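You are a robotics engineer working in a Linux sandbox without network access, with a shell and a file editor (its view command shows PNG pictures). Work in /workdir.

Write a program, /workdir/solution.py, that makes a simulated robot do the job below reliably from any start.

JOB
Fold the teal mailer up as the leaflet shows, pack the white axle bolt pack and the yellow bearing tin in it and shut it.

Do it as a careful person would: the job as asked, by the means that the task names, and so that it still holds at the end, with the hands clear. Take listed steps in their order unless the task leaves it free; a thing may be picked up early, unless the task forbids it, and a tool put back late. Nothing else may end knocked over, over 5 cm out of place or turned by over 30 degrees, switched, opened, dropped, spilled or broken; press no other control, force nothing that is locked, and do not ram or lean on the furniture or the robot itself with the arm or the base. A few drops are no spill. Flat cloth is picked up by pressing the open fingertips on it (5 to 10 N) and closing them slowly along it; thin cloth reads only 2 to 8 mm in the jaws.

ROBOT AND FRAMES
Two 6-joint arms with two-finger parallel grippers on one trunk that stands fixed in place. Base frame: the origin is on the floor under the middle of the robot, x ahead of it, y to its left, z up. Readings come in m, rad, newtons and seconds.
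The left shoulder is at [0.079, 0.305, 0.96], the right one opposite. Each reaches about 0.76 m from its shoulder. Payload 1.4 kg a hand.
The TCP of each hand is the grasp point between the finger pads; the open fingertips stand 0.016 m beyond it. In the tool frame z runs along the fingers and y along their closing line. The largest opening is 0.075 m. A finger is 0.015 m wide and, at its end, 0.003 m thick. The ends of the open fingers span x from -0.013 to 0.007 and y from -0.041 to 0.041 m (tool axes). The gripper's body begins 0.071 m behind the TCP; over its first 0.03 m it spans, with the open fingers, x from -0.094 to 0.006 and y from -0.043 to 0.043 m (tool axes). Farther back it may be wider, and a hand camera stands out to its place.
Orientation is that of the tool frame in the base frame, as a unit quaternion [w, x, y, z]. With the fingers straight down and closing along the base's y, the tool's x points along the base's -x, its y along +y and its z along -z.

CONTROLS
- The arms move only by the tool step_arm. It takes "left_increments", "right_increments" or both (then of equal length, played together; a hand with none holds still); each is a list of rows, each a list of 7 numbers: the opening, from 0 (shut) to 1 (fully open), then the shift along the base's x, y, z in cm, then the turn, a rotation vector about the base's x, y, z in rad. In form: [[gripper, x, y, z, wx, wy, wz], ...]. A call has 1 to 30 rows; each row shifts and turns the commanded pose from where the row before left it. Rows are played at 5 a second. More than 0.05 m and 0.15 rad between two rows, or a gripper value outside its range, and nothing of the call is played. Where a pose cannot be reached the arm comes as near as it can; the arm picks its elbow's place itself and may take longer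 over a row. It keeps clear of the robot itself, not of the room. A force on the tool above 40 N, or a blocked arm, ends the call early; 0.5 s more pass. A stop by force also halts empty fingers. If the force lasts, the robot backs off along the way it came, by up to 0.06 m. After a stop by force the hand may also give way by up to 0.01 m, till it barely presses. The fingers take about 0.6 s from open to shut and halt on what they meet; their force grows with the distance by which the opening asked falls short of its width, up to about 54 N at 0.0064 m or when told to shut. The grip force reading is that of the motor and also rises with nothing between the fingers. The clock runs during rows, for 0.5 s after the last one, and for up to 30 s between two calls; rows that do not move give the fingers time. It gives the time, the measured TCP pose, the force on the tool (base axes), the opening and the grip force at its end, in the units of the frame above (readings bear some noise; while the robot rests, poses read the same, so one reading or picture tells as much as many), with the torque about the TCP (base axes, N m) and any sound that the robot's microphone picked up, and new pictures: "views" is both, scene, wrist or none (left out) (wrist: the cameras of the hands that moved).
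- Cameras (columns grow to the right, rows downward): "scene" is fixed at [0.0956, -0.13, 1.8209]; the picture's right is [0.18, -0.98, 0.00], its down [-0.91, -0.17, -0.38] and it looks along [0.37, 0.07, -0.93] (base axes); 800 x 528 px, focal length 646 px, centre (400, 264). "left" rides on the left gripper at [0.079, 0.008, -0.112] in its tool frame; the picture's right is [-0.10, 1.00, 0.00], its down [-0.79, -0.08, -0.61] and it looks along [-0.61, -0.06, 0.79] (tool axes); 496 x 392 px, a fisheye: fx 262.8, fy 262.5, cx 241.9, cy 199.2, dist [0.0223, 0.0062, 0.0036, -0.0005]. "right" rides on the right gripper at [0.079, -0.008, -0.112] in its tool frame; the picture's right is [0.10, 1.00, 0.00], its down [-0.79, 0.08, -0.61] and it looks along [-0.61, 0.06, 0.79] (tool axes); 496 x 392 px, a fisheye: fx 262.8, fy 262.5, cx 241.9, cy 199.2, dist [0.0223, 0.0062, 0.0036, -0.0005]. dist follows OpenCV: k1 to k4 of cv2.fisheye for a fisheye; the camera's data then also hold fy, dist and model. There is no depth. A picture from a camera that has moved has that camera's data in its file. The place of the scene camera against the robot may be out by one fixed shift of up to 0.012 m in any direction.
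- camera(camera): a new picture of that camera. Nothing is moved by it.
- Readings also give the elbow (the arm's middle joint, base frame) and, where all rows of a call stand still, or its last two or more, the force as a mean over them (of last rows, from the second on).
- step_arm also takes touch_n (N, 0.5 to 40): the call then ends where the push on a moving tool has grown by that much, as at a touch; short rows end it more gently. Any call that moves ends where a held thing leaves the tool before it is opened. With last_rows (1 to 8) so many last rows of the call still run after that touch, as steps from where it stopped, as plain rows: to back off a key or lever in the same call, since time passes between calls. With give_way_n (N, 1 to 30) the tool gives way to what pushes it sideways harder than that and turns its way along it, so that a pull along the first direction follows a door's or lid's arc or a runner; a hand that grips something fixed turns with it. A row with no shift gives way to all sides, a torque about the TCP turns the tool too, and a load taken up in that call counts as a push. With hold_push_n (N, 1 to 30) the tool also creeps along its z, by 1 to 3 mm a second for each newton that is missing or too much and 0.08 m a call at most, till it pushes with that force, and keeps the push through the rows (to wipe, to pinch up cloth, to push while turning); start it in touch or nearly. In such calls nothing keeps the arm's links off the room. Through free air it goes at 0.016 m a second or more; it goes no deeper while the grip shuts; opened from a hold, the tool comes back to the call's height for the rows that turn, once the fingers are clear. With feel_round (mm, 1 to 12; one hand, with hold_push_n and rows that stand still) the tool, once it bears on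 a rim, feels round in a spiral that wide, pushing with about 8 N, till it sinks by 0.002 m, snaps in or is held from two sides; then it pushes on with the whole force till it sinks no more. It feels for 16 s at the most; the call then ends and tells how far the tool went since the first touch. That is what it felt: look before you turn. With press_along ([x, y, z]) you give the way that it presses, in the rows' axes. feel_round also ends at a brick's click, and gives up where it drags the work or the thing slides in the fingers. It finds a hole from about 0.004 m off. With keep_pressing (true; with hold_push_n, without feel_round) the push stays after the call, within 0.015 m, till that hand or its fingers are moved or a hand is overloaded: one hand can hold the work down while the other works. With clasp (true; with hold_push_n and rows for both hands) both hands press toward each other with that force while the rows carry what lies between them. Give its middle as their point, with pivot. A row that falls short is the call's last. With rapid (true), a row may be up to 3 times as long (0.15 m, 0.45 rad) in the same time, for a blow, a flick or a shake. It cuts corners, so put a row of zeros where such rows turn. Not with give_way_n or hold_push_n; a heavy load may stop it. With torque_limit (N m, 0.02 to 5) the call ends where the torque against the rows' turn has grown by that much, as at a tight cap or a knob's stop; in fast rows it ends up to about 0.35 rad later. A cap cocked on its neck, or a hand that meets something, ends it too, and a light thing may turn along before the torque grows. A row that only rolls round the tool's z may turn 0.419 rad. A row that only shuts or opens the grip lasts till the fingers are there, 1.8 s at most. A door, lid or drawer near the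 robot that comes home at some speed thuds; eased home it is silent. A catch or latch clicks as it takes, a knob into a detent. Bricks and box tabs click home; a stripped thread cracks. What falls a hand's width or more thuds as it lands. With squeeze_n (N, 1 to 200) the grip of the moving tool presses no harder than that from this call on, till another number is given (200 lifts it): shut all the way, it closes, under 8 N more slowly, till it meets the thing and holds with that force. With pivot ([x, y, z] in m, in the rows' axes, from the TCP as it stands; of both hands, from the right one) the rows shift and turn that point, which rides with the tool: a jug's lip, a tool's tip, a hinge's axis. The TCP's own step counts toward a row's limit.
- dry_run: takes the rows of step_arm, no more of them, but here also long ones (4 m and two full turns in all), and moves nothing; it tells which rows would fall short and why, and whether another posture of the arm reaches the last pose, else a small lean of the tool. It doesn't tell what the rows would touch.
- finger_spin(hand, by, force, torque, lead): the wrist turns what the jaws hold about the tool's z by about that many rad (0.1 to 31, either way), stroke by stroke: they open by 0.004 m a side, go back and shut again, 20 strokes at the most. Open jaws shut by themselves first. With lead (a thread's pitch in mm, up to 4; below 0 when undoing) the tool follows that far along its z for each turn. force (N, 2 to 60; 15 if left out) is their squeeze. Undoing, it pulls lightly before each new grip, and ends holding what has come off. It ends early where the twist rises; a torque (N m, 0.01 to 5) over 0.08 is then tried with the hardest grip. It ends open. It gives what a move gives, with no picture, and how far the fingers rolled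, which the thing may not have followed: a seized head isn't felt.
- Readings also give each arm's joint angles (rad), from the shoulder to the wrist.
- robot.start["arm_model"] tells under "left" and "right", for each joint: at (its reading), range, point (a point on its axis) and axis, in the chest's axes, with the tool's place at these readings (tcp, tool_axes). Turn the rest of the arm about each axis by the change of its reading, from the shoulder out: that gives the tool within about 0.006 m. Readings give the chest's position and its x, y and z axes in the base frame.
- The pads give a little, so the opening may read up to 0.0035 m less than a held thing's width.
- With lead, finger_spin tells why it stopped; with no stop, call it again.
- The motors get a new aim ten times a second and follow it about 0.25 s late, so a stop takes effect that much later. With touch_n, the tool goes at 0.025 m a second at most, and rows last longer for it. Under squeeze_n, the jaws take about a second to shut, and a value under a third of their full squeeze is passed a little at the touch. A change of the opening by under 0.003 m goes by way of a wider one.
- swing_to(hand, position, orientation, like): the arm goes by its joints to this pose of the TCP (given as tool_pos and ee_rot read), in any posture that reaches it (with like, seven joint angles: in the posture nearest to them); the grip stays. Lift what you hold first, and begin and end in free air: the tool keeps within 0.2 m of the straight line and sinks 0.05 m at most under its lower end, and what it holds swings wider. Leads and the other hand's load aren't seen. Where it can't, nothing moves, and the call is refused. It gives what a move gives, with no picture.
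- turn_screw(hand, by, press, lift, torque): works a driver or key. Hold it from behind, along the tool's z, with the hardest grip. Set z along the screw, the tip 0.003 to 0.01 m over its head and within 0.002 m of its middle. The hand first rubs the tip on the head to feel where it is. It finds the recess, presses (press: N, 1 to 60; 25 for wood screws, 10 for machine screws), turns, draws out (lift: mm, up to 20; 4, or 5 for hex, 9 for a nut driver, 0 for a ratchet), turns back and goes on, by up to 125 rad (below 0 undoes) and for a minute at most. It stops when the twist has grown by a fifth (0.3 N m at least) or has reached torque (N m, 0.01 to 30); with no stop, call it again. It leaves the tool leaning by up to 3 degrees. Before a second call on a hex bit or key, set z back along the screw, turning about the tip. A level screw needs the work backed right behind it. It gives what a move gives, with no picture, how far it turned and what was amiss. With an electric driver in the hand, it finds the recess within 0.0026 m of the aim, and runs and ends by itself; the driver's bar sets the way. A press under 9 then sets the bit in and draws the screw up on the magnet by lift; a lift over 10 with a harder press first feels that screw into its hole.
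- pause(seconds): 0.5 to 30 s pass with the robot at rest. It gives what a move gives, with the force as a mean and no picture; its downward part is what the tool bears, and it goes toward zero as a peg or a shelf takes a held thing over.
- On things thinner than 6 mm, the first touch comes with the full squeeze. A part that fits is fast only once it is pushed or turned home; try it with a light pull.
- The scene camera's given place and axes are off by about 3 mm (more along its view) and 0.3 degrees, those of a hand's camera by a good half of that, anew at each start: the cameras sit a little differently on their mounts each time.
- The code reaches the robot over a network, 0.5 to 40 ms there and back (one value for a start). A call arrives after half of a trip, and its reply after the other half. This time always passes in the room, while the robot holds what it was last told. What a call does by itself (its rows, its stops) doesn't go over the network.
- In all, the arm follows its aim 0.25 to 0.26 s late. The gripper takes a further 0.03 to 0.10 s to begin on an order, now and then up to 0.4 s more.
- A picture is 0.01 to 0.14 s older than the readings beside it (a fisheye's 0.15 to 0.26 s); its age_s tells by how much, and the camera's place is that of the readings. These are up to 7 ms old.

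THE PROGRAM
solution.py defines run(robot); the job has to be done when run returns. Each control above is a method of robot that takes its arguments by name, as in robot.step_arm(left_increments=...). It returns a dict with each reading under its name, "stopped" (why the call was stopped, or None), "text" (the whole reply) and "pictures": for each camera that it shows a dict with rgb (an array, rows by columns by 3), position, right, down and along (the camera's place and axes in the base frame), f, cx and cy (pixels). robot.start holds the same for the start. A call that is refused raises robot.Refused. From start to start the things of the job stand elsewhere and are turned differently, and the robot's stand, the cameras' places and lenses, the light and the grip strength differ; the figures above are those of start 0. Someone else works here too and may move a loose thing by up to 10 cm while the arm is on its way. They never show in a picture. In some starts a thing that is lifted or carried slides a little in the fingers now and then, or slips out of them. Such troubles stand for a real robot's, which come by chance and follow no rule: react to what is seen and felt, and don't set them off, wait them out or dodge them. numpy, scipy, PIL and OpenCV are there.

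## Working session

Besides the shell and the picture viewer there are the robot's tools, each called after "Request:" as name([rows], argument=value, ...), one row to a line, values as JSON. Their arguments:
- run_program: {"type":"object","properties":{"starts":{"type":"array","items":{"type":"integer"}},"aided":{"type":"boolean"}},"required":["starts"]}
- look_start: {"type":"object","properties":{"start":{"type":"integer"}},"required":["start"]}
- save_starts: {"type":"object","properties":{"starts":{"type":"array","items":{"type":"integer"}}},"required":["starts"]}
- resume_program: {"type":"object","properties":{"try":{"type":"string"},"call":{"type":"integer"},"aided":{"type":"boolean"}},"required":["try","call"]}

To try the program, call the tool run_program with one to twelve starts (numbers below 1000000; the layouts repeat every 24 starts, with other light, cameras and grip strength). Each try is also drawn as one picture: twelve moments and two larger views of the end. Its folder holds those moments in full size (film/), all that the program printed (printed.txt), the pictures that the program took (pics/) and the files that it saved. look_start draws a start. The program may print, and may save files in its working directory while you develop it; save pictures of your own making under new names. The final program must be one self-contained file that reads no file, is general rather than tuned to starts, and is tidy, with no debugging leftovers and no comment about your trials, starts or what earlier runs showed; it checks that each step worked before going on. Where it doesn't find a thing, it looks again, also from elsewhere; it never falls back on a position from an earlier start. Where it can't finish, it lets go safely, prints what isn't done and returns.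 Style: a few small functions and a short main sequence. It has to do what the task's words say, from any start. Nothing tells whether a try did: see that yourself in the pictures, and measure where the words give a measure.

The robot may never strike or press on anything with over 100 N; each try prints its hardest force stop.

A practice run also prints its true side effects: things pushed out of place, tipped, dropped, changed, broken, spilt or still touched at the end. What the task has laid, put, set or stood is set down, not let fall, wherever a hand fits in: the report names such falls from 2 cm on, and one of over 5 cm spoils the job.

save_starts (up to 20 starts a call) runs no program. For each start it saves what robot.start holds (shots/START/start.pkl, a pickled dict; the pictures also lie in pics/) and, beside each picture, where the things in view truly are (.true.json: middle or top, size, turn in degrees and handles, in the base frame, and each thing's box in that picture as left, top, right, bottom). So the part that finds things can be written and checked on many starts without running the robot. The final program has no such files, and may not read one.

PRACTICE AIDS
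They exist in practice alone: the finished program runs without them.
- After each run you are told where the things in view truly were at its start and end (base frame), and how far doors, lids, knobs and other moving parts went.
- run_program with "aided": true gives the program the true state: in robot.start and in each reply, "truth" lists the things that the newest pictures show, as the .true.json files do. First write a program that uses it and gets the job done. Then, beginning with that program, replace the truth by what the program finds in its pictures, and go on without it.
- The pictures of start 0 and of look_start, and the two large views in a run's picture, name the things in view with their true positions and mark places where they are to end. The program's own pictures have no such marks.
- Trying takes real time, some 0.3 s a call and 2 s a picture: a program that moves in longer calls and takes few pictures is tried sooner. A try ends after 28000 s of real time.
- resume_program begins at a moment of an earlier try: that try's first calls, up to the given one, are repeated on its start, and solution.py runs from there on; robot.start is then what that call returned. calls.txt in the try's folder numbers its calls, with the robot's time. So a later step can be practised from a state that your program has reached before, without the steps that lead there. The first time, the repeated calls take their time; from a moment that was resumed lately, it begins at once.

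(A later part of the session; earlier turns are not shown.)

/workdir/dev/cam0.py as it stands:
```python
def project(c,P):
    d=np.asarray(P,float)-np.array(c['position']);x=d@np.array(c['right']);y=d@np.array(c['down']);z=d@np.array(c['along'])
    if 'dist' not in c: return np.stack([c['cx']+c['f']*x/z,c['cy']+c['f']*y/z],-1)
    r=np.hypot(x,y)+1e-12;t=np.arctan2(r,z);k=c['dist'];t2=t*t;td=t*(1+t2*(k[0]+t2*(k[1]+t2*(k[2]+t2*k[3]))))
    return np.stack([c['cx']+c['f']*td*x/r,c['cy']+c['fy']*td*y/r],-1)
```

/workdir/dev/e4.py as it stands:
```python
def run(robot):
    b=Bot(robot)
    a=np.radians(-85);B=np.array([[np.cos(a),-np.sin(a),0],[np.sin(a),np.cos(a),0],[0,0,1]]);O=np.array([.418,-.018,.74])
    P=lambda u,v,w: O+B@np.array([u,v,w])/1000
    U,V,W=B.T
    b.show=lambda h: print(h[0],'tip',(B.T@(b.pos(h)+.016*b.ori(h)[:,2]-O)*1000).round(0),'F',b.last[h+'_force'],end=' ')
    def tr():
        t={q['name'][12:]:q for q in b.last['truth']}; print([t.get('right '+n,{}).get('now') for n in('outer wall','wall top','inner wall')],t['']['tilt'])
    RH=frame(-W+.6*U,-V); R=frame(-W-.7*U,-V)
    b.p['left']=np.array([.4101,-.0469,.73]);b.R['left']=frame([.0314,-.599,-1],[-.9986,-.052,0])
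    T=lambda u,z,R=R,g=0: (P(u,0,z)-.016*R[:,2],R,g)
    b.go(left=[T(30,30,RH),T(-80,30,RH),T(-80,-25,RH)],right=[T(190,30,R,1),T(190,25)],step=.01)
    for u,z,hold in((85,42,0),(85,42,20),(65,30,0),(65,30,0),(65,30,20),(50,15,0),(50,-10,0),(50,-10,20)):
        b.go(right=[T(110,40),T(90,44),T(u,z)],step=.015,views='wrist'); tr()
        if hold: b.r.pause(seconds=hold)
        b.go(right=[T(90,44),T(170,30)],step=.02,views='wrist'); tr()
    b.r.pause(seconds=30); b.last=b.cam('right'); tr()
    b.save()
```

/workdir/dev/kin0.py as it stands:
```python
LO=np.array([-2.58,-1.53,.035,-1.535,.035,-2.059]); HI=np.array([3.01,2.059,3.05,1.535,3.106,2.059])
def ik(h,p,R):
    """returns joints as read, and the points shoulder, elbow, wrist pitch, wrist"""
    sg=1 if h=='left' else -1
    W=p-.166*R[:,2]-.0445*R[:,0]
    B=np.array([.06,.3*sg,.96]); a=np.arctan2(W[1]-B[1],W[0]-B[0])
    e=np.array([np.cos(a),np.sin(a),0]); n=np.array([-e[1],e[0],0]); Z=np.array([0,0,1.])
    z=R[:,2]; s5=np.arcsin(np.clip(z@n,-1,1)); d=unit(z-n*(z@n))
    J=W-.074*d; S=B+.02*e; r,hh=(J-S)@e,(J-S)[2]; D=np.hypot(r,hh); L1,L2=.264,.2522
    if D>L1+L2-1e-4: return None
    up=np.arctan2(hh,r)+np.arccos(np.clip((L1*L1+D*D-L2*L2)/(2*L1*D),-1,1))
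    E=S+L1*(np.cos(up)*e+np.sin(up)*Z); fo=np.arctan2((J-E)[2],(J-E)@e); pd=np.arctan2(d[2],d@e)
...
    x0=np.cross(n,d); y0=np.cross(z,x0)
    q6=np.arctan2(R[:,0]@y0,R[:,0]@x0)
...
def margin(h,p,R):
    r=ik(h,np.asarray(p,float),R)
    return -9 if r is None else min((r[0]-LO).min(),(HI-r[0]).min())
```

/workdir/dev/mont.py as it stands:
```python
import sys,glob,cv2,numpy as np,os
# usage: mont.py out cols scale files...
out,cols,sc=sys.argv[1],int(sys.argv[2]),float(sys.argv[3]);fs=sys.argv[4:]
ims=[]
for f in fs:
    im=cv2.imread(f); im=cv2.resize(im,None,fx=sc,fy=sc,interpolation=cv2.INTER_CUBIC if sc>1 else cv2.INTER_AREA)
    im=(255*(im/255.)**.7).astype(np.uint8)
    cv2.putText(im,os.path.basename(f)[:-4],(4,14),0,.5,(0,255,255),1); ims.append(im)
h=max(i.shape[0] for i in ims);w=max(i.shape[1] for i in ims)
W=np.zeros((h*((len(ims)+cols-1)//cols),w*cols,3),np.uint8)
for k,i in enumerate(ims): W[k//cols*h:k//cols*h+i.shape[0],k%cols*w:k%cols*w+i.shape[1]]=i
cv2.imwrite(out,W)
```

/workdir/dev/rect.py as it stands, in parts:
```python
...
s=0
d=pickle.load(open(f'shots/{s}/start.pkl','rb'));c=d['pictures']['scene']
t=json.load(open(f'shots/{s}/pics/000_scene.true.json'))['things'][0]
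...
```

Request:
resume_program(try="013_start4", call=39, aided=true)

```text
start 4: the program ran to its end; ended at 208 s after 22 calls; force stops 1, the hardest at 42 N; side effects: mailer is still touched; mailer right inner is still touched; picture: runs/014_start4/film.png
truly, at the start (base frame, m): teal mailer middle [0.408, -0.007, 0.741], turned -87.0 degrees; white axle bolt pack middle [0.44, -0.298, 0.751], turned -17.0 degrees; teal mailer inside top [0.412, -0.006, 0.743], turned -87.0 degrees; yellow bearing tin middle [0.468, 0.393, 0.75], turned 156.0 degrees; teal mailer right front ear middle [0.325, -0.133, 0.741], turned to -0.0 degrees (shut 90.0, open 0.0); teal mailer left inner wall middle [0.398, 0.186, 0.741], turned to 0.0 degrees (shut 90.0, open 0.0); teal mailer front wall middle [0.318, -0.011, 0.741], turned to 0.0 degrees (shut 90.0, open 0.0); teal mailer left wall top middle [0.4, 0.154, 0.741], turned to 0.0 degrees (shut 90.0, open 0.0); teal mailer left front ear middle [0.313, 0.111, 0.741], turned to -0.0 degrees (shut 90.0, open 0.0); teal mailer left outer wall middle [0.402, 0.121, 0.741], turned to 0.0 degrees (shut 90.0, open 0.0); teal mailer right outer wall middle [0.415, -0.134, 0.741], turned to 0.0 degrees (shut 90.0, open 0.0); teal mailer right wall top middle [0.417, -0.167, 0.741], turned to 0.0 degrees (shut 90.0, open 0.0); teal mailer right inner wall middle [0.418, -0.199, 0.741], turned to 0.0 degrees (shut 90.0, open 0.0); teal mailer left back ear middle [0.492, 0.12, 0.741], turned to 0.0 degrees (shut 90.0, open 0.0); teal mailer right back ear middle [0.504, -0.124, 0.741], turned to 0.0 degrees (shut 90.0, open 0.0); teal mailer back wall middle [0.499, -0.002, 0.741], turned to -0.0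 degrees (shut 90.0, open 0.0)
truly, at the end (base frame, m): teal mailer middle [0.411, 0.001, 0.742], turned -84.0 degrees; white axle bolt pack middle [0.451, -0.414, 0.751], turned -4.0 degrees; teal mailer inside top [0.415, 0.001, 0.744], turned -84.0 degrees; yellow bearing tin middle [0.468, 0.393, 0.75], turned 156.0 degrees; teal mailer right inner wall middle [0.432, -0.177, 0.779], turned to 12.1 degrees (shut 90.0, open 0.0); teal mailer right wall top middle [0.429, -0.157, 0.754], turned to 31.3 degrees (shut 90.0, open 0.0); teal mailer left outer wall middle [0.397, 0.128, 0.742], turned to 0.0 degrees (shut 90.0, open 0.0); teal mailer right outer wall middle [0.426, -0.126, 0.747], turned to 8.8 degrees (shut 90.0, open 0.0); teal mailer left back ear middle [0.487, 0.133, 0.742], turned to 0.2 degrees (shut 90.0, open 0.0); teal mailer left wall top middle [0.393, 0.161, 0.742], turned to -0.0 degrees (shut 90.0, open 0.0); teal mailer back wall middle [0.502, 0.011, 0.742], turned to 0.9 degrees (shut 90.0, open 0.0); teal mailer right front ear middle [0.336, -0.131, 0.744], turned to 0.2 degrees (shut 90.0, open 0.0); teal mailer right back ear middle [0.514, -0.11, 0.742], turned to 0.3 degrees (shut 90.0, open 0.0); teal mailer left inner wall middle [0.389, 0.193, 0.742], turned to 0.0 degrees (shut 90.0, open 0.0); teal mailer left front ear middle [0.308, 0.112, 0.744], turned to 0.1 degrees (shut 90.0, open 0.0); teal mailer front wall middle [0.321, -0.009, 0.744], turned to 0.3 degrees (shut 90.0, open 0.0)
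truly, parts that move: teal mailer right front ear turns from 90 (shut) to 0 (open) degrees: -0 at the start, -0 to 0.2 on the way, 0.2 at the end; teal mailer left inner wall turns from 90 (shut) to 0 (open) degrees: 0 at the start, 0 to 0 on the way, 0 at the end; teal mailer front wall turns from 90 (shut) to 0 (open) degrees: 0 at the start, 0 to 0.3 on the way, 0.3 at the end; teal mailer left wall top turns from 90 (shut) to 0 (open) degrees: 0 at the start, -0.1 to 0 on the way, -0 at the end; teal mailer left front ear turns from 90 (shut) to 0 (open) degrees: -0 at the start, -0 to 0.1 on the way, 0.1 at the end; teal mailer left outer wall turns from 90 (shut) to 0 (open) degrees: 0 at the start, -0.1 to 0.4 on the way, 0 at the end; teal mailer right outer wall turns from 90 (shut) to 0 (open) degrees: 0 at the start, -0.2 to 94.7 on the way, 8.8 at the end; teal mailer right wall top turns from 90 (shut) to 0 (open) degrees: 0 at the start, -0.5 to 59.1 on the way, 31.3 at the end
l tip [-77.  -1.   6.] F [-4.4, 6.9, 11.0] r tip [188.   2.  30.] F [-1.2, -0.5, 2.0] r tip [164.   2.  30.] F [0.2, -18.7, 5.3] [-0.1, 50.2, 20.4] 0
r tip [174.   6.  31.] F [-3.0, -0.5, 1.1] [5.6, 32.5, 17.9] 0
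r tip [164.   4.  30.] F [1.5, -19.1, 7.5] [-0.1, 51.3, 18.3] 0
r tip [173.   7.  32.] F [0.0, -0.2, 1.3] [5.7, 36.3, 14.3] 0
r tip [155.   5.  30.] F [0.2, -23.4, 15.6] [-0.1, 59.1, 13.4] 0
r tip [171.   9.  33.] F [-1.9, 0.1, 0.2] [7.3, 35.7, 12.9] 0
r tip [153.   8.  30.] F [-2.7, -22.8, 15.1] [-0.2, 58.9, 12.9] 0
r tip [169.  11.  31.] F [-4.3, 1.6, 2.1] [5.7, 36.7, 13.2] 0
r tip [151.  10.  30.] F [-1.1, -21.3, 13.4] [-0.2, 58.1, 13.0] 0
r tip [169.  12.  33.] F [-1.1, 1.0, 1.0] [7.4, 35.3, 12.5] 0
r tip [142.  12.  30.] F [-3.4, -23.7, 21.1] [-0.2, 58.5, 13.1] 0
r tip [166.  14.  33.] F [-5.0, 3.7, 1.5] [8.6, 33.4, 12.7] 0
r tip [141.  16.  28.] F [1.8, -0.8, 0.7] STOP stopped in row 12 (right hand): the force on the tool passed its limit at 42 N (the readings are from after the stop); the commanded pose is now the measured one
  | stops so far: 1, the hardest at 42 N | stopped in row 12 (right hand): the force on the tool passed its limit at 42 N (the readings are from after the stop); the commanded pose is now the measured one
[0.2, 47.7, 20.0] 0
r tip [161.   2.  33.] F [-1.4, 1.4, 1.8]   | stops so far: 1, the hardest at 42 N
[7.2, 32.8, 13.0] 1
r tip [38. 12. 18.] F [-1.2, -3.8, 8.7]   | stops so far: 1, the hardest at 42 N
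[-0.1, 31.4, 16.6] 0
r tip [157.   1.  34.] F [-2.3, 0.8, 0.3]   | stops so far: 1, the hardest at 42 N
[9.0, 31.2, 12.1] 1
[8.8, 31.3, 12.1] 1
```

```bash
cd /workdir; P=$(ls -d runs/* | tail -1); python3 dev/mont.py pics/a.png 4 .7 $(ls $P/pics/*right.png | tail -17|head -4) $(ls $P/pics/*right.png | tail -4)
```

```text
(no output)
```

View /workdir/pics/a.png

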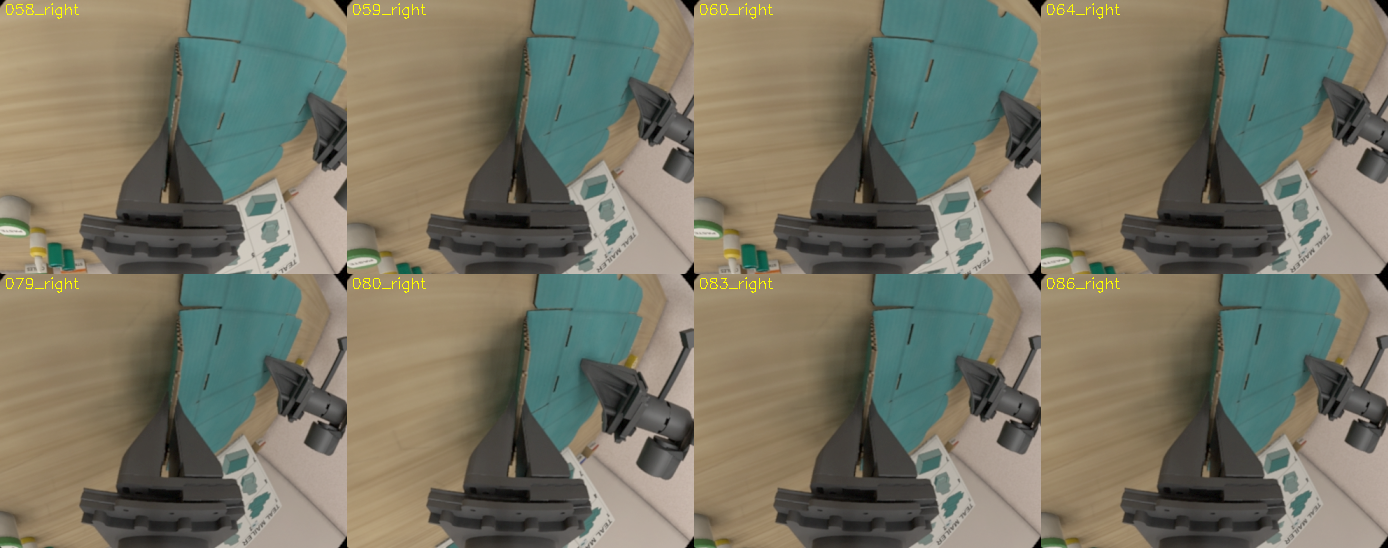

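```bash
cd /workdir; sed -i 's/right=\[T(190,30,R,1),T(190,25)\],step=.01)/right=[(b.p["right"]+.06*U,None,1),T(250,30,R,1)],step=.01); b.go(right=[T(250,30)]*4+[T(160,20)])/; s/T(110,40),T(90,44)/T(120,30),T(90,44)/; s/T(170,30)/T(160,20)/' dev/e4.py
cat dev/base0.py dev/kin0.py dev/e4.py > solution.py
```

```text
(no output)
```

Request:
resume_program(try="013_start4", call=39, aided=true)

```text
start 4: the program ran to its end; ended at 207 s after 23 calls; force stops 0; side effects: mailer is still touched; picture: runs/015_start4/film.png
truly, at the start (base frame, m): teal mailer middle [0.408, -0.007, 0.741], turned -87.0 degrees; white axle bolt pack middle [0.44, -0.298, 0.751], turned -17.0 degrees; teal mailer inside top [0.412, -0.006, 0.743], turned -87.0 degrees; yellow bearing tin middle [0.468, 0.393, 0.75], turned 156.0 degrees; teal mailer right front ear middle [0.325, -0.133, 0.741], turned to -0.0 degrees (shut 90.0, open 0.0); teal mailer left inner wall middle [0.398, 0.186, 0.741], turned to 0.0 degrees (shut 90.0, open 0.0); teal mailer front wall middle [0.318, -0.011, 0.741], turned to 0.0 degrees (shut 90.0, open 0.0); teal mailer left wall top middle [0.4, 0.154, 0.741], turned to 0.0 degrees (shut 90.0, open 0.0); teal mailer left front ear middle [0.313, 0.111, 0.741], turned to -0.0 degrees (shut 90.0, open 0.0); teal mailer left outer wall middle [0.402, 0.121, 0.741], turned to 0.0 degrees (shut 90.0, open 0.0); teal mailer right outer wall middle [0.415, -0.134, 0.741], turned to 0.0 degrees (shut 90.0, open 0.0); teal mailer right wall top middle [0.417, -0.167, 0.741], turned to 0.0 degrees (shut 90.0, open 0.0); teal mailer right inner wall middle [0.418, -0.199, 0.741], turned to 0.0 degrees (shut 90.0, open 0.0);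 teal mailer left back ear middle [0.492, 0.12, 0.741], turned to 0.0 degrees (shut 90.0, open 0.0); teal mailer right back ear middle [0.504, -0.124, 0.741], turned to 0.0 degrees (shut 90.0, open 0.0); teal mailer back wall middle [0.499, -0.002, 0.741], turned to -0.0 degrees (shut 90.0, open 0.0)
truly, at the end (base frame, m): teal mailer middle [0.419, -0.02, 0.741], turned -86.0 degrees; white axle bolt pack middle [0.451, -0.414, 0.751], turned -4.0 degrees; teal mailer inside top [0.423, -0.02, 0.743], turned -86.0 degrees; yellow bearing tin middle [0.468, 0.393, 0.75], turned 156.0 degrees; teal mailer left outer wall middle [0.41, 0.107, 0.742], turned to 0.1 degrees (shut 90.0, open 0.0); teal mailer right outer wall middle [0.426, -0.121, 0.771], turned to 84.3 degrees (shut 90.0, open 0.0); teal mailer right wall top middle [0.426, -0.124, 0.804], turned to 4.8 degrees (shut 90.0, open 0.0); teal mailer left wall top middle [0.408, 0.14, 0.742], turned to -0.0 degrees (shut 90.0, open 0.0); teal mailer right inner wall middle [0.426, -0.123, 0.836], turned to 4.0 degrees (shut 90.0, open 0.0); teal mailer left back ear middle [0.5, 0.108, 0.742], turned to 0.0 degrees (shut 90.0, open 0.0); teal mailer left front ear middle [0.321, 0.095, 0.742], turned to 0.0 degrees (shut 90.0, open 0.0); teal mailer right back ear middle [0.517, -0.136, 0.742], turned to 0.0 degrees (shut 90.0, open 0.0); teal mailer right front ear middle [0.338, -0.149, 0.742], turned to 0.0 degrees (shut 90.0, open 0.0); teal mailer left inner wall middle [0.405, 0.172, 0.742], turned to -0.0 degrees (shut 90.0, open 0.0); teal mailer back wall middle [0.51, -0.014, 0.741], turned to 0.0 degrees (shut 90.0, open 0.0); teal mailer front wall middle [0.328, -0.027, 0.742], turned to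 0.0 degrees (shut 90.0, open 0.0)
truly, parts that move: teal mailer right front ear turns from 90 (shut) to 0 (open) degrees: -0 at the start, -0 to -0 on the way, 0 at the end; teal mailer left inner wall turns from 90 (shut) to 0 (open) degrees: 0 at the start, 0 to 0 on the way, -0 at the end; teal mailer front wall turns from 90 (shut) to 0 (open) degrees: 0 at the start, 0 to 0.1 on the way, 0 at the end; teal mailer left wall top turns from 90 (shut) to 0 (open) degrees: 0 at the start, 0 to 0 on the way, -0 at the end; teal mailer left front ear turns from 90 (shut) to 0 (open) degrees: -0 at the start, -0 to -0 on the way, 0 at the end; teal mailer left outer wall turns from 90 (shut) to 0 (open) degrees: 0 at the start, 0 to 0.3 on the way, 0.1 at the end; teal mailer right outer wall turns from 90 (shut) to 0 (open) degrees: 0 at the start, 0 to 142.1 on the way, 84.3 at the end; teal mailer right wall top turns from 90 (shut) to 0 (open) degrees: 0 at the start, 0 to 4.8 on the way, 4.8 at the end
l tip [-75.   1.   6.] F [-3.5, 4.5, 11.3] r tip [252.   0.  29.] F [-0.1, -0.1, -0.2] r tip [164.   1.  17.] F [-2.8, 0.1, -0.3] r tip [96.  2. 37.] F [-2.8, -2.9, 1.4] [99.9, 3.1, 2.3] 0
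r tip [160.   0.  20.] F [-1.0, -0.1, 0.6] [47.8, 4.8, 3.8] 0
r tip [96.  1. 37.] F [2.5, -2.1, -0.7] [100.2, 3.1, 2.3] 0
r tip [161.   1.  20.] F [-1.5, 0.1, 0.5] [57.9, 3.4, 2.6] 0
r tip [76.  1. 29.] F [0.5, -3.0, 0.5] [132.9, 4.6, 4.0] 0
r tip [159.   1.  19.] F [-4.5, 0.9, 0.9] [64.8, 4.6, 4.0] 0
r tip [74.  1. 31.] F [-0.1, -3.1, 1.5] [132.8, 4.8, 4.0] 0
r tip [160.  -0.  21.] F [-1.1, 0.5, 0.4] [67.7, 4.8, 4.0] 0
r tip [72.  1. 29.] F [-4.1, -2.4, 2.0] [136.1, 4.8, 4.0] 0
r tip [159.  -0.  20.] F [-5.4, 0.9, 1.4] [81.2, 4.8, 4.0] 0
r tip [71. -1. 24.] F [-1.7, -8.8, 6.7] [141.0, 4.8, 4.0] 0
r tip [159.  -0.  19.] F [-0.3, 1.3, 0.0] [82.0, 4.8, 4.0] 0
r tip [71. -0. 23.] F [-6.4, -14.6, 17.7] [142.1, 4.8, 4.0] 0
r tip [159.  -2.  20.] F [-2.1, 0.2, 0.1] [82.8, 4.8, 4.0] 0
r tip [71. -2. 23.] F [-6.8, -15.6, 18.7] [142.1, 4.8, 4.0] 0
r tip [158.  -1.  19.] F [-5.0, 0.1, 1.0] [84.4, 4.8, 4.0] 0
[84.3, 4.8, 4.0] 0
```

```bash
cd /workdir
cat > dev/t.py <<'E'
exec(open('dev/base0.py').read());exec(open('dev/cam0.py').read())
out=[]
for s in range(24):
    d=pickle.load(open(f'shots/{s}/start.pkl','rb'));c=d['pictures']['scene']
    k=.27
    y,x=np.meshgrid(np.arange(700*k,-700*k,-1)/k/1e3,np.arange(950*k,100*k,-1)/k/1e3)
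    m=project(c,np.stack([x,y,x*0+.74],-1)).astype(np.float32)
    im=cv2.remap(c['rgb'],m[...,0],m[...,1],cv2.INTER_AREA)
    for X in(.2,.3,.7,.8):cv2.line(im,(0,int((.95-X)*k*1e3)),(999,int((.95-X)*k*1e3)),(0,0,255))
    for Y in(-.5,0,.5):cv2.line(im,(int((.7-Y)*k*1e3),0),(int((.7-Y)*k*1e3),999),(0,0,255))
    cv2.putText(im,str(s),(3,15),0,.6,(255,255,0),2);out.append(im)
cv2.imwrite('pics/a.png',np.vstack([np.hstack(out[i*4:i*4+4]) for i in range(6)])[...,::-1])
E
python3 dev/t.py
```

```text
(no output)
```

View /workdir/pics/a.png

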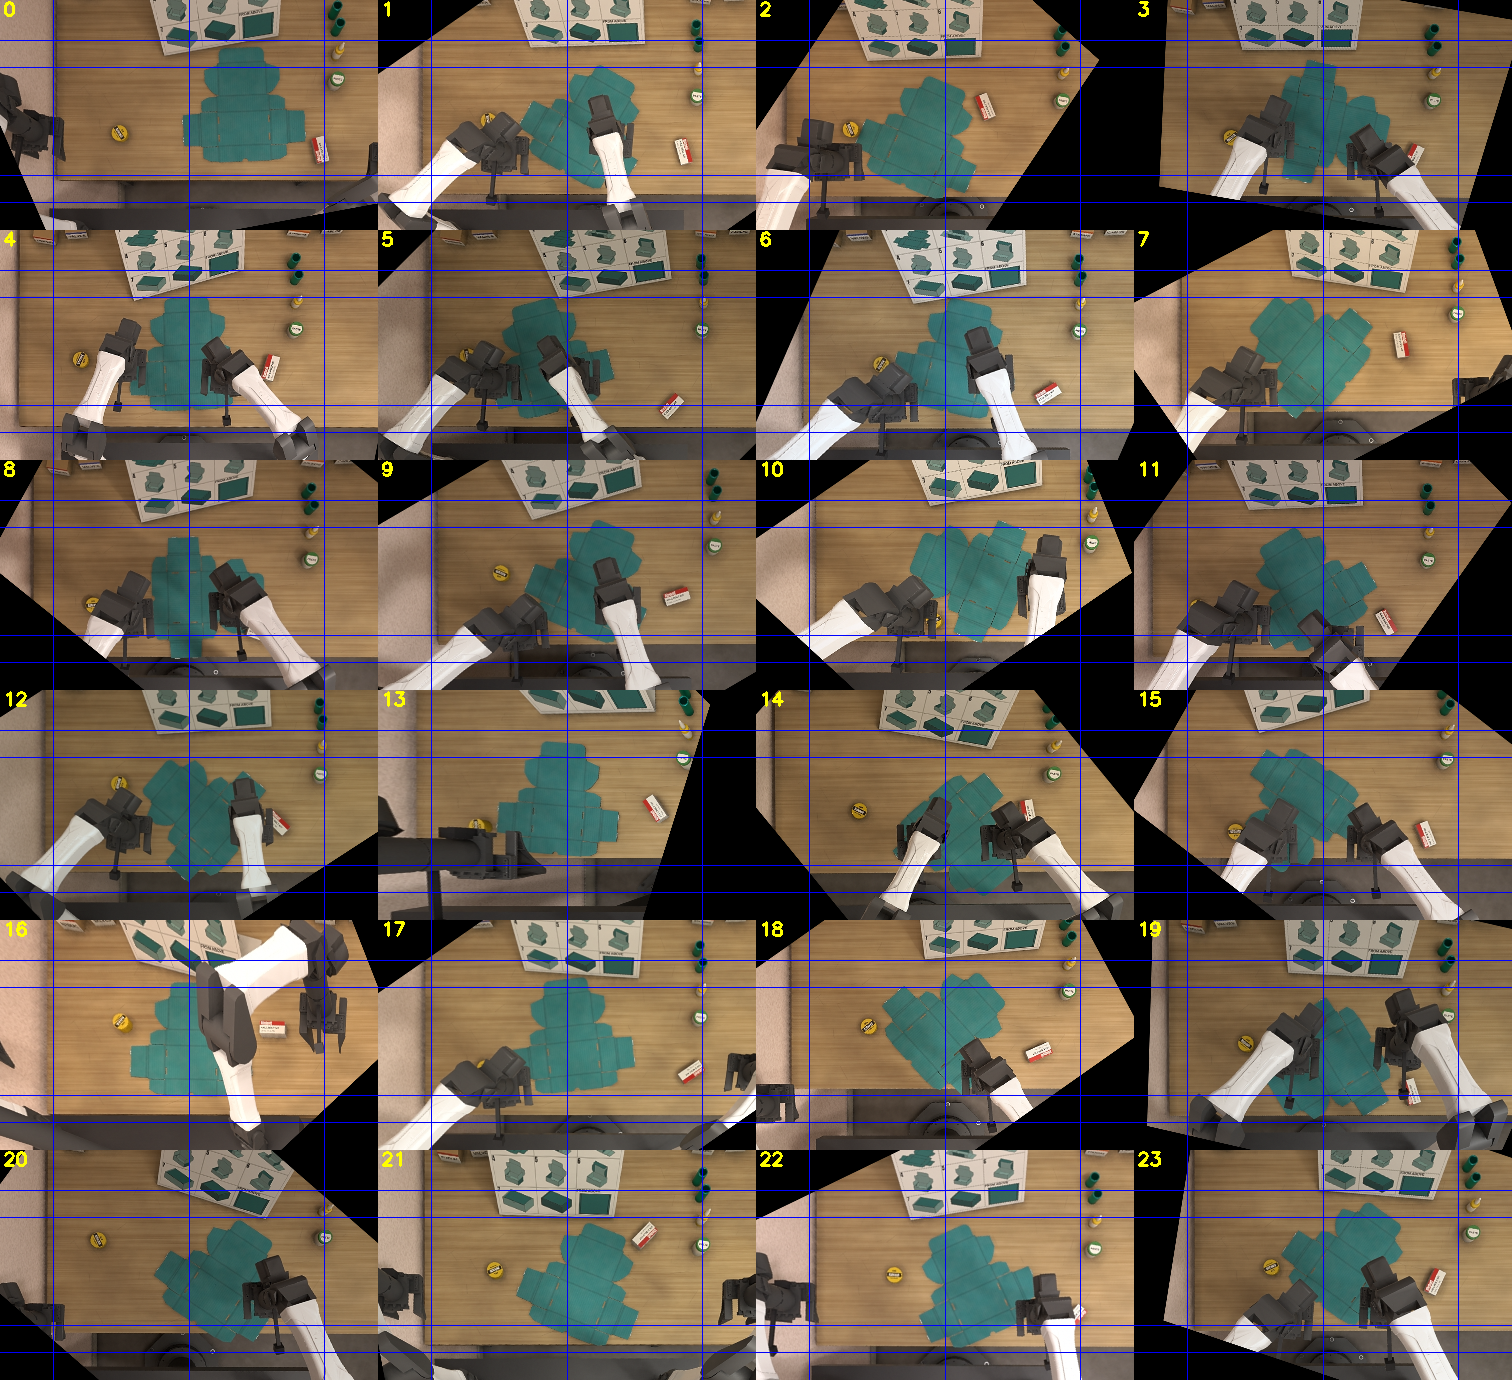

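```bash
cd /workdir; ls -la . dev runs; cat dev/base0.py dev/kin0.py dev/cam0.py
```

```text
.:
total 40
drwxr-xr-x  7 agent agent 4096 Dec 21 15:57 .
drwxr-xr-x 22 root  root  4096 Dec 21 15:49 ..
drwxr-xr-x  2 agent agent 4096 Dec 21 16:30 dev
drwxr-xr-x  2 agent agent 4096 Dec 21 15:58 pics
drwxr-xr-x 15 agent agent 4096 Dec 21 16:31 runs
drwxr-xr-x 26 agent agent 4096 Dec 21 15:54 shots
-rw-r--r--  1 agent agent 5991 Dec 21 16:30 solution.py
drwxr-xr-x  3 agent agent 4096 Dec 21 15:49 start0

dev:
total 48
drwxr-xr-x 2 agent agent 4096 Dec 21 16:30 .
drwxr-xr-x 7 agent agent 4096 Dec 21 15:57 ..
-rw-r--r-- 1 agent agent 3644 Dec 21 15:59 base0.py
-rw-r--r-- 1 agent agent  407 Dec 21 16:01 cam0.py
-rw-r--r-- 1 agent agent  899 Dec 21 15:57 e1.py
-rw-r--r-- 1 agent agent  567 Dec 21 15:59 e2.py
-rw-r--r-- 1 agent agent  795 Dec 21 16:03 e3.py
-rw-r--r-- 1 agent agent 1224 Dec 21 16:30 e4.py
-rw-r--r-- 1 agent agent 1123 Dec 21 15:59 kin0.py
-rw-r--r-- 1 agent agent  651 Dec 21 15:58 mont.py
-rw-r--r-- 1 agent agent 1665 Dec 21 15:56 rect.py
-rw-r--r-- 1 agent agent  741 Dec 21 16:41 t.py

runs:
total 60
drwxr-xr-x 15 agent agent 4096 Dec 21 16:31 .
drwxr-xr-x  7 agent agent 4096 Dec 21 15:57 ..
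drwxr-xr-x  4 agent agent 4096 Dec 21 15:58 003_start0
drwxr-xr-x  4 agent agent 4096 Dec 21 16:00 004_start4
drwxr-xr-x  4 agent agent 4096 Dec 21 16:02 005_start4
drwxr-xr-x  4 agent agent 4096 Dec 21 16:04 006_start4
drwxr-xr-x  4 agent agent 4096 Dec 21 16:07 007_start4
drwxr-xr-x  4 agent agent 4096 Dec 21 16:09 008_start4
drwxr-xr-x  4 agent agent 4096 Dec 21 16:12 009_start4
drwxr-xr-x  4 agent agent 4096 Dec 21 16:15 010_start4
drwxr-xr-x  4 agent agent 4096 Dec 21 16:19 011_start4
drwxr-xr-x  4 agent agent 4096 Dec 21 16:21 012_start4
drwxr-xr-x  4 agent agent 4096 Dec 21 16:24 013_start4
drwxr-xr-x  4 agent agent 4096 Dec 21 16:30 014_start4
drwxr-xr-x  4 agent agent 4096 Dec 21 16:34 015_start4
import re, json, pickle, time
import numpy as np, cv2
from scipy.spatial.transform import Rotation as Rot, Slerp

def quat_R(q): return Rot.from_quat([q[1],q[2],q[3],q[0]]).as_matrix()
def R_quat(R):
    q=Rot.from_matrix(R).as_quat(); return [float(q[3]),float(q[0]),float(q[1]),float(q[2])]
def unit(v): v=np.asarray(v,float); return v/np.linalg.norm(v)
def frame(z,x):
    z=unit(z); x=np.asarray(x,float); x=unit(x-z*(x@z)); return np.c_[x,np.cross(z,x),z]
DOWN=frame([0,0,-1],[-1,0,0])
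def rot(axis,deg): return Rot.from_rotvec(unit(axis)*np.radians(deg)).as_matrix()
class Bot:
    def __init__(s,robot):
        s.r=robot; s.last=robot.start; s.log=[]
        s.p={h:np.array(s.last[h+'_tool_pos']) for h in('left','right')}
        s.R={h:quat_R(s.last[h+'_ee_rot']) for h in('left','right')}
        s.g={h:min(1,s.last[h+'_width']/.075) for h in('left','right')}
    def pos(s,h): return np.array(s.last[h+'_tool_pos'])
    def ori(s,h): return quat_R(s.last[h+'_ee_rot'])
    def rows(s,h,way,step,turn):
        p,R,g=s.p[h],s.R[h],s.g[h]; out=[]
        for w in way:
            p1=p if w[0] is None else np.array(w[0],float); R1=R if len(w)<2 or w[1] is None else w[1]; g1=g if len(w)<3 or w[2] is None else w[2]
            rv=Rot.from_matrix(R1@R.T).as_rotvec()
            n=max(1,int(np.ceil(np.linalg.norm(p1-p)/step-1e-6)),int(np.ceil(np.linalg.norm(rv)/turn-1e-6)))
            if margin(h,p1,R1)<0: print('LIMIT',h,p1,ik(h,p1,R1))
            for i in range(n): out.append([float(g1),*map(float,(p1-p)*100/n),*map(float,rv/n)])
            p,R,g=p1,R1,g1
        return out
    def go(s,left=None,right=None,step=.03,turn=.13,say=True,**kw):
        rows={h:s.rows(h,w,step,turn) for h,w in(('left',left),('right',right)) if w}
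        n=max(map(len,rows.values()))
        for h in rows: rows[h]+=[[rows[h][-1][0],0,0,0,0,0,0]]*(n-len(rows[h]))
        for i in range(0,n,30):
            k=dict(kw)
            if i+30<n: k.pop('views',None)
            t=time.time()
            s.last=s.r.step_arm(**{h+'_increments':r[i:i+30] for h,r in rows.items()},**k)
            for h,r in rows.items():
                rr=r[i:i+30]; m=re.search(r'out of reach[^\n]*?row (\d+)',s.last['text'])
                if m: rr=rr[:int(m.group(1))]
                for q in rr:
                    s.p[h]=s.p[h]+np.array(q[1:4])/100; s.R[h]=Rot.from_rotvec(q[4:]).as_matrix()@s.R[h]; s.g[h]=q[0]
                if say: s.show(h)
            s.log.append(s.last)
            if m: break
            if s.last['stopped']:
                print('STOP',s.last['stopped'])
                for h in rows: s.p[h]=s.pos(h); s.R[h]=s.ori(h)
                break
        extra=[l for l in s.last['text'].split('\n') if not l.startswith(('left_','right_','chest','time')) and 'joints allow' not in l]
        if extra: print('  |',' | '.join(extra)[:600])
        return s.last
    def show(s,h):
        print(f"t={s.last['time']:.1f} {h[0]} cmd",s.p[h].round(4),'err mm',((s.pos(h)-s.p[h])*1000).round(1),'deg',np.degrees(Rot.from_matrix(s.ori(h)@s.R[h].T).as_rotvec()).round(1),'F',s.last[h+'_force'],'w',s.last[h+'_width'],'q',np.round(s.last[h+'_joint angles'],2).tolist())
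    def cam(s,c):
        r=s.r.camera(camera=c); s.log.append(r); return r
    def truth(s,r=None):
        r=r or s.last
        t=r.get('truth') or []
        if isinstance(t,dict): t=t['things']
        print('   truth:',', '.join(f"{q['name'][12:]}={q['now']}" if 'now' in q else f"{q['name']} {q.get('centre')} {q.get('yaw')} tilt {q.get('tilt')}" for q in t if 'now' in q or q['name']=='teal mailer'))
    def save(s): pickle.dump(s.log,open('log.pkl','wb'))
LO=np.array([-2.58,-1.53,.035,-1.535,.035,-2.059]); HI=np.array([3.01,2.059,3.05,1.535,3.106,2.059])
def ik(h,p,R):
    """returns joints as read, and the points shoulder, elbow, wrist pitch, wrist"""
    sg=1 if h=='left' else -1
    W=p-.166*R[:,2]-.0445*R[:,0]
    B=np.array([.06,.3*sg,.96]); a=np.arctan2(W[1]-B[1],W[0]-B[0])
    e=np.array([np.cos(a),np.sin(a),0]); n=np.array([-e[1],e[0],0]); Z=np.array([0,0,1.])
    z=R[:,2]; s5=np.arcsin(np.clip(z@n,-1,1)); d=unit(z-n*(z@n))
    J=W-.074*d; S=B+.02*e; r,hh=(J-S)@e,(J-S)[2]; D=np.hypot(r,hh); L1,L2=.264,.2522
    if D>L1+L2-1e-4: return None
    up=np.arctan2(hh,r)+np.arccos(np.clip((L1*L1+D*D-L2*L2)/(2*L1*D),-1,1))
    E=S+L1*(np.cos(up)*e+np.sin(up)*Z); fo=np.arctan2((J-E)[2],(J-E)@e); pd=np.arctan2(d[2],d@e)
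    q2=np.pi/2-up; q3=(up-fo)+.2405; q4=(fo-pd+np.pi)%(2*np.pi)-np.pi-.2405
    x0=np.cross(n,d); y0=np.cross(z,x0)
    q6=np.arctan2(R[:,0]@y0,R[:,0]@x0)
    return np.array([-sg*a,q2,q3,q4,np.pi/2+sg*s5,sg*-q6]),(S,E,J,W)
def margin(h,p,R):
    r=ik(h,np.asarray(p,float),R)
    return -9 if r is None else min((r[0]-LO).min(),(HI-r[0]).min())
def project(c,P):
    d=np.asarray(P,float)-np.array(c['position']);x=d@np.array(c['right']);y=d@np.array(c['down']);z=d@np.array(c['along'])
    if 'dist' not in c: return np.stack([c['cx']+c['f']*x/z,c['cy']+c['f']*y/z],-1)
    r=np.hypot(x,y)+1e-12;t=np.arctan2(r,z);k=c['dist'];t2=t*t;td=t*(1+t2*(k[0]+t2*(k[1]+t2*(k[2]+t2*k[3]))))
    return np.stack([c['cx']+c['f']*td*x/r,c['cy']+c['fy']*td*y/r],-1)
```

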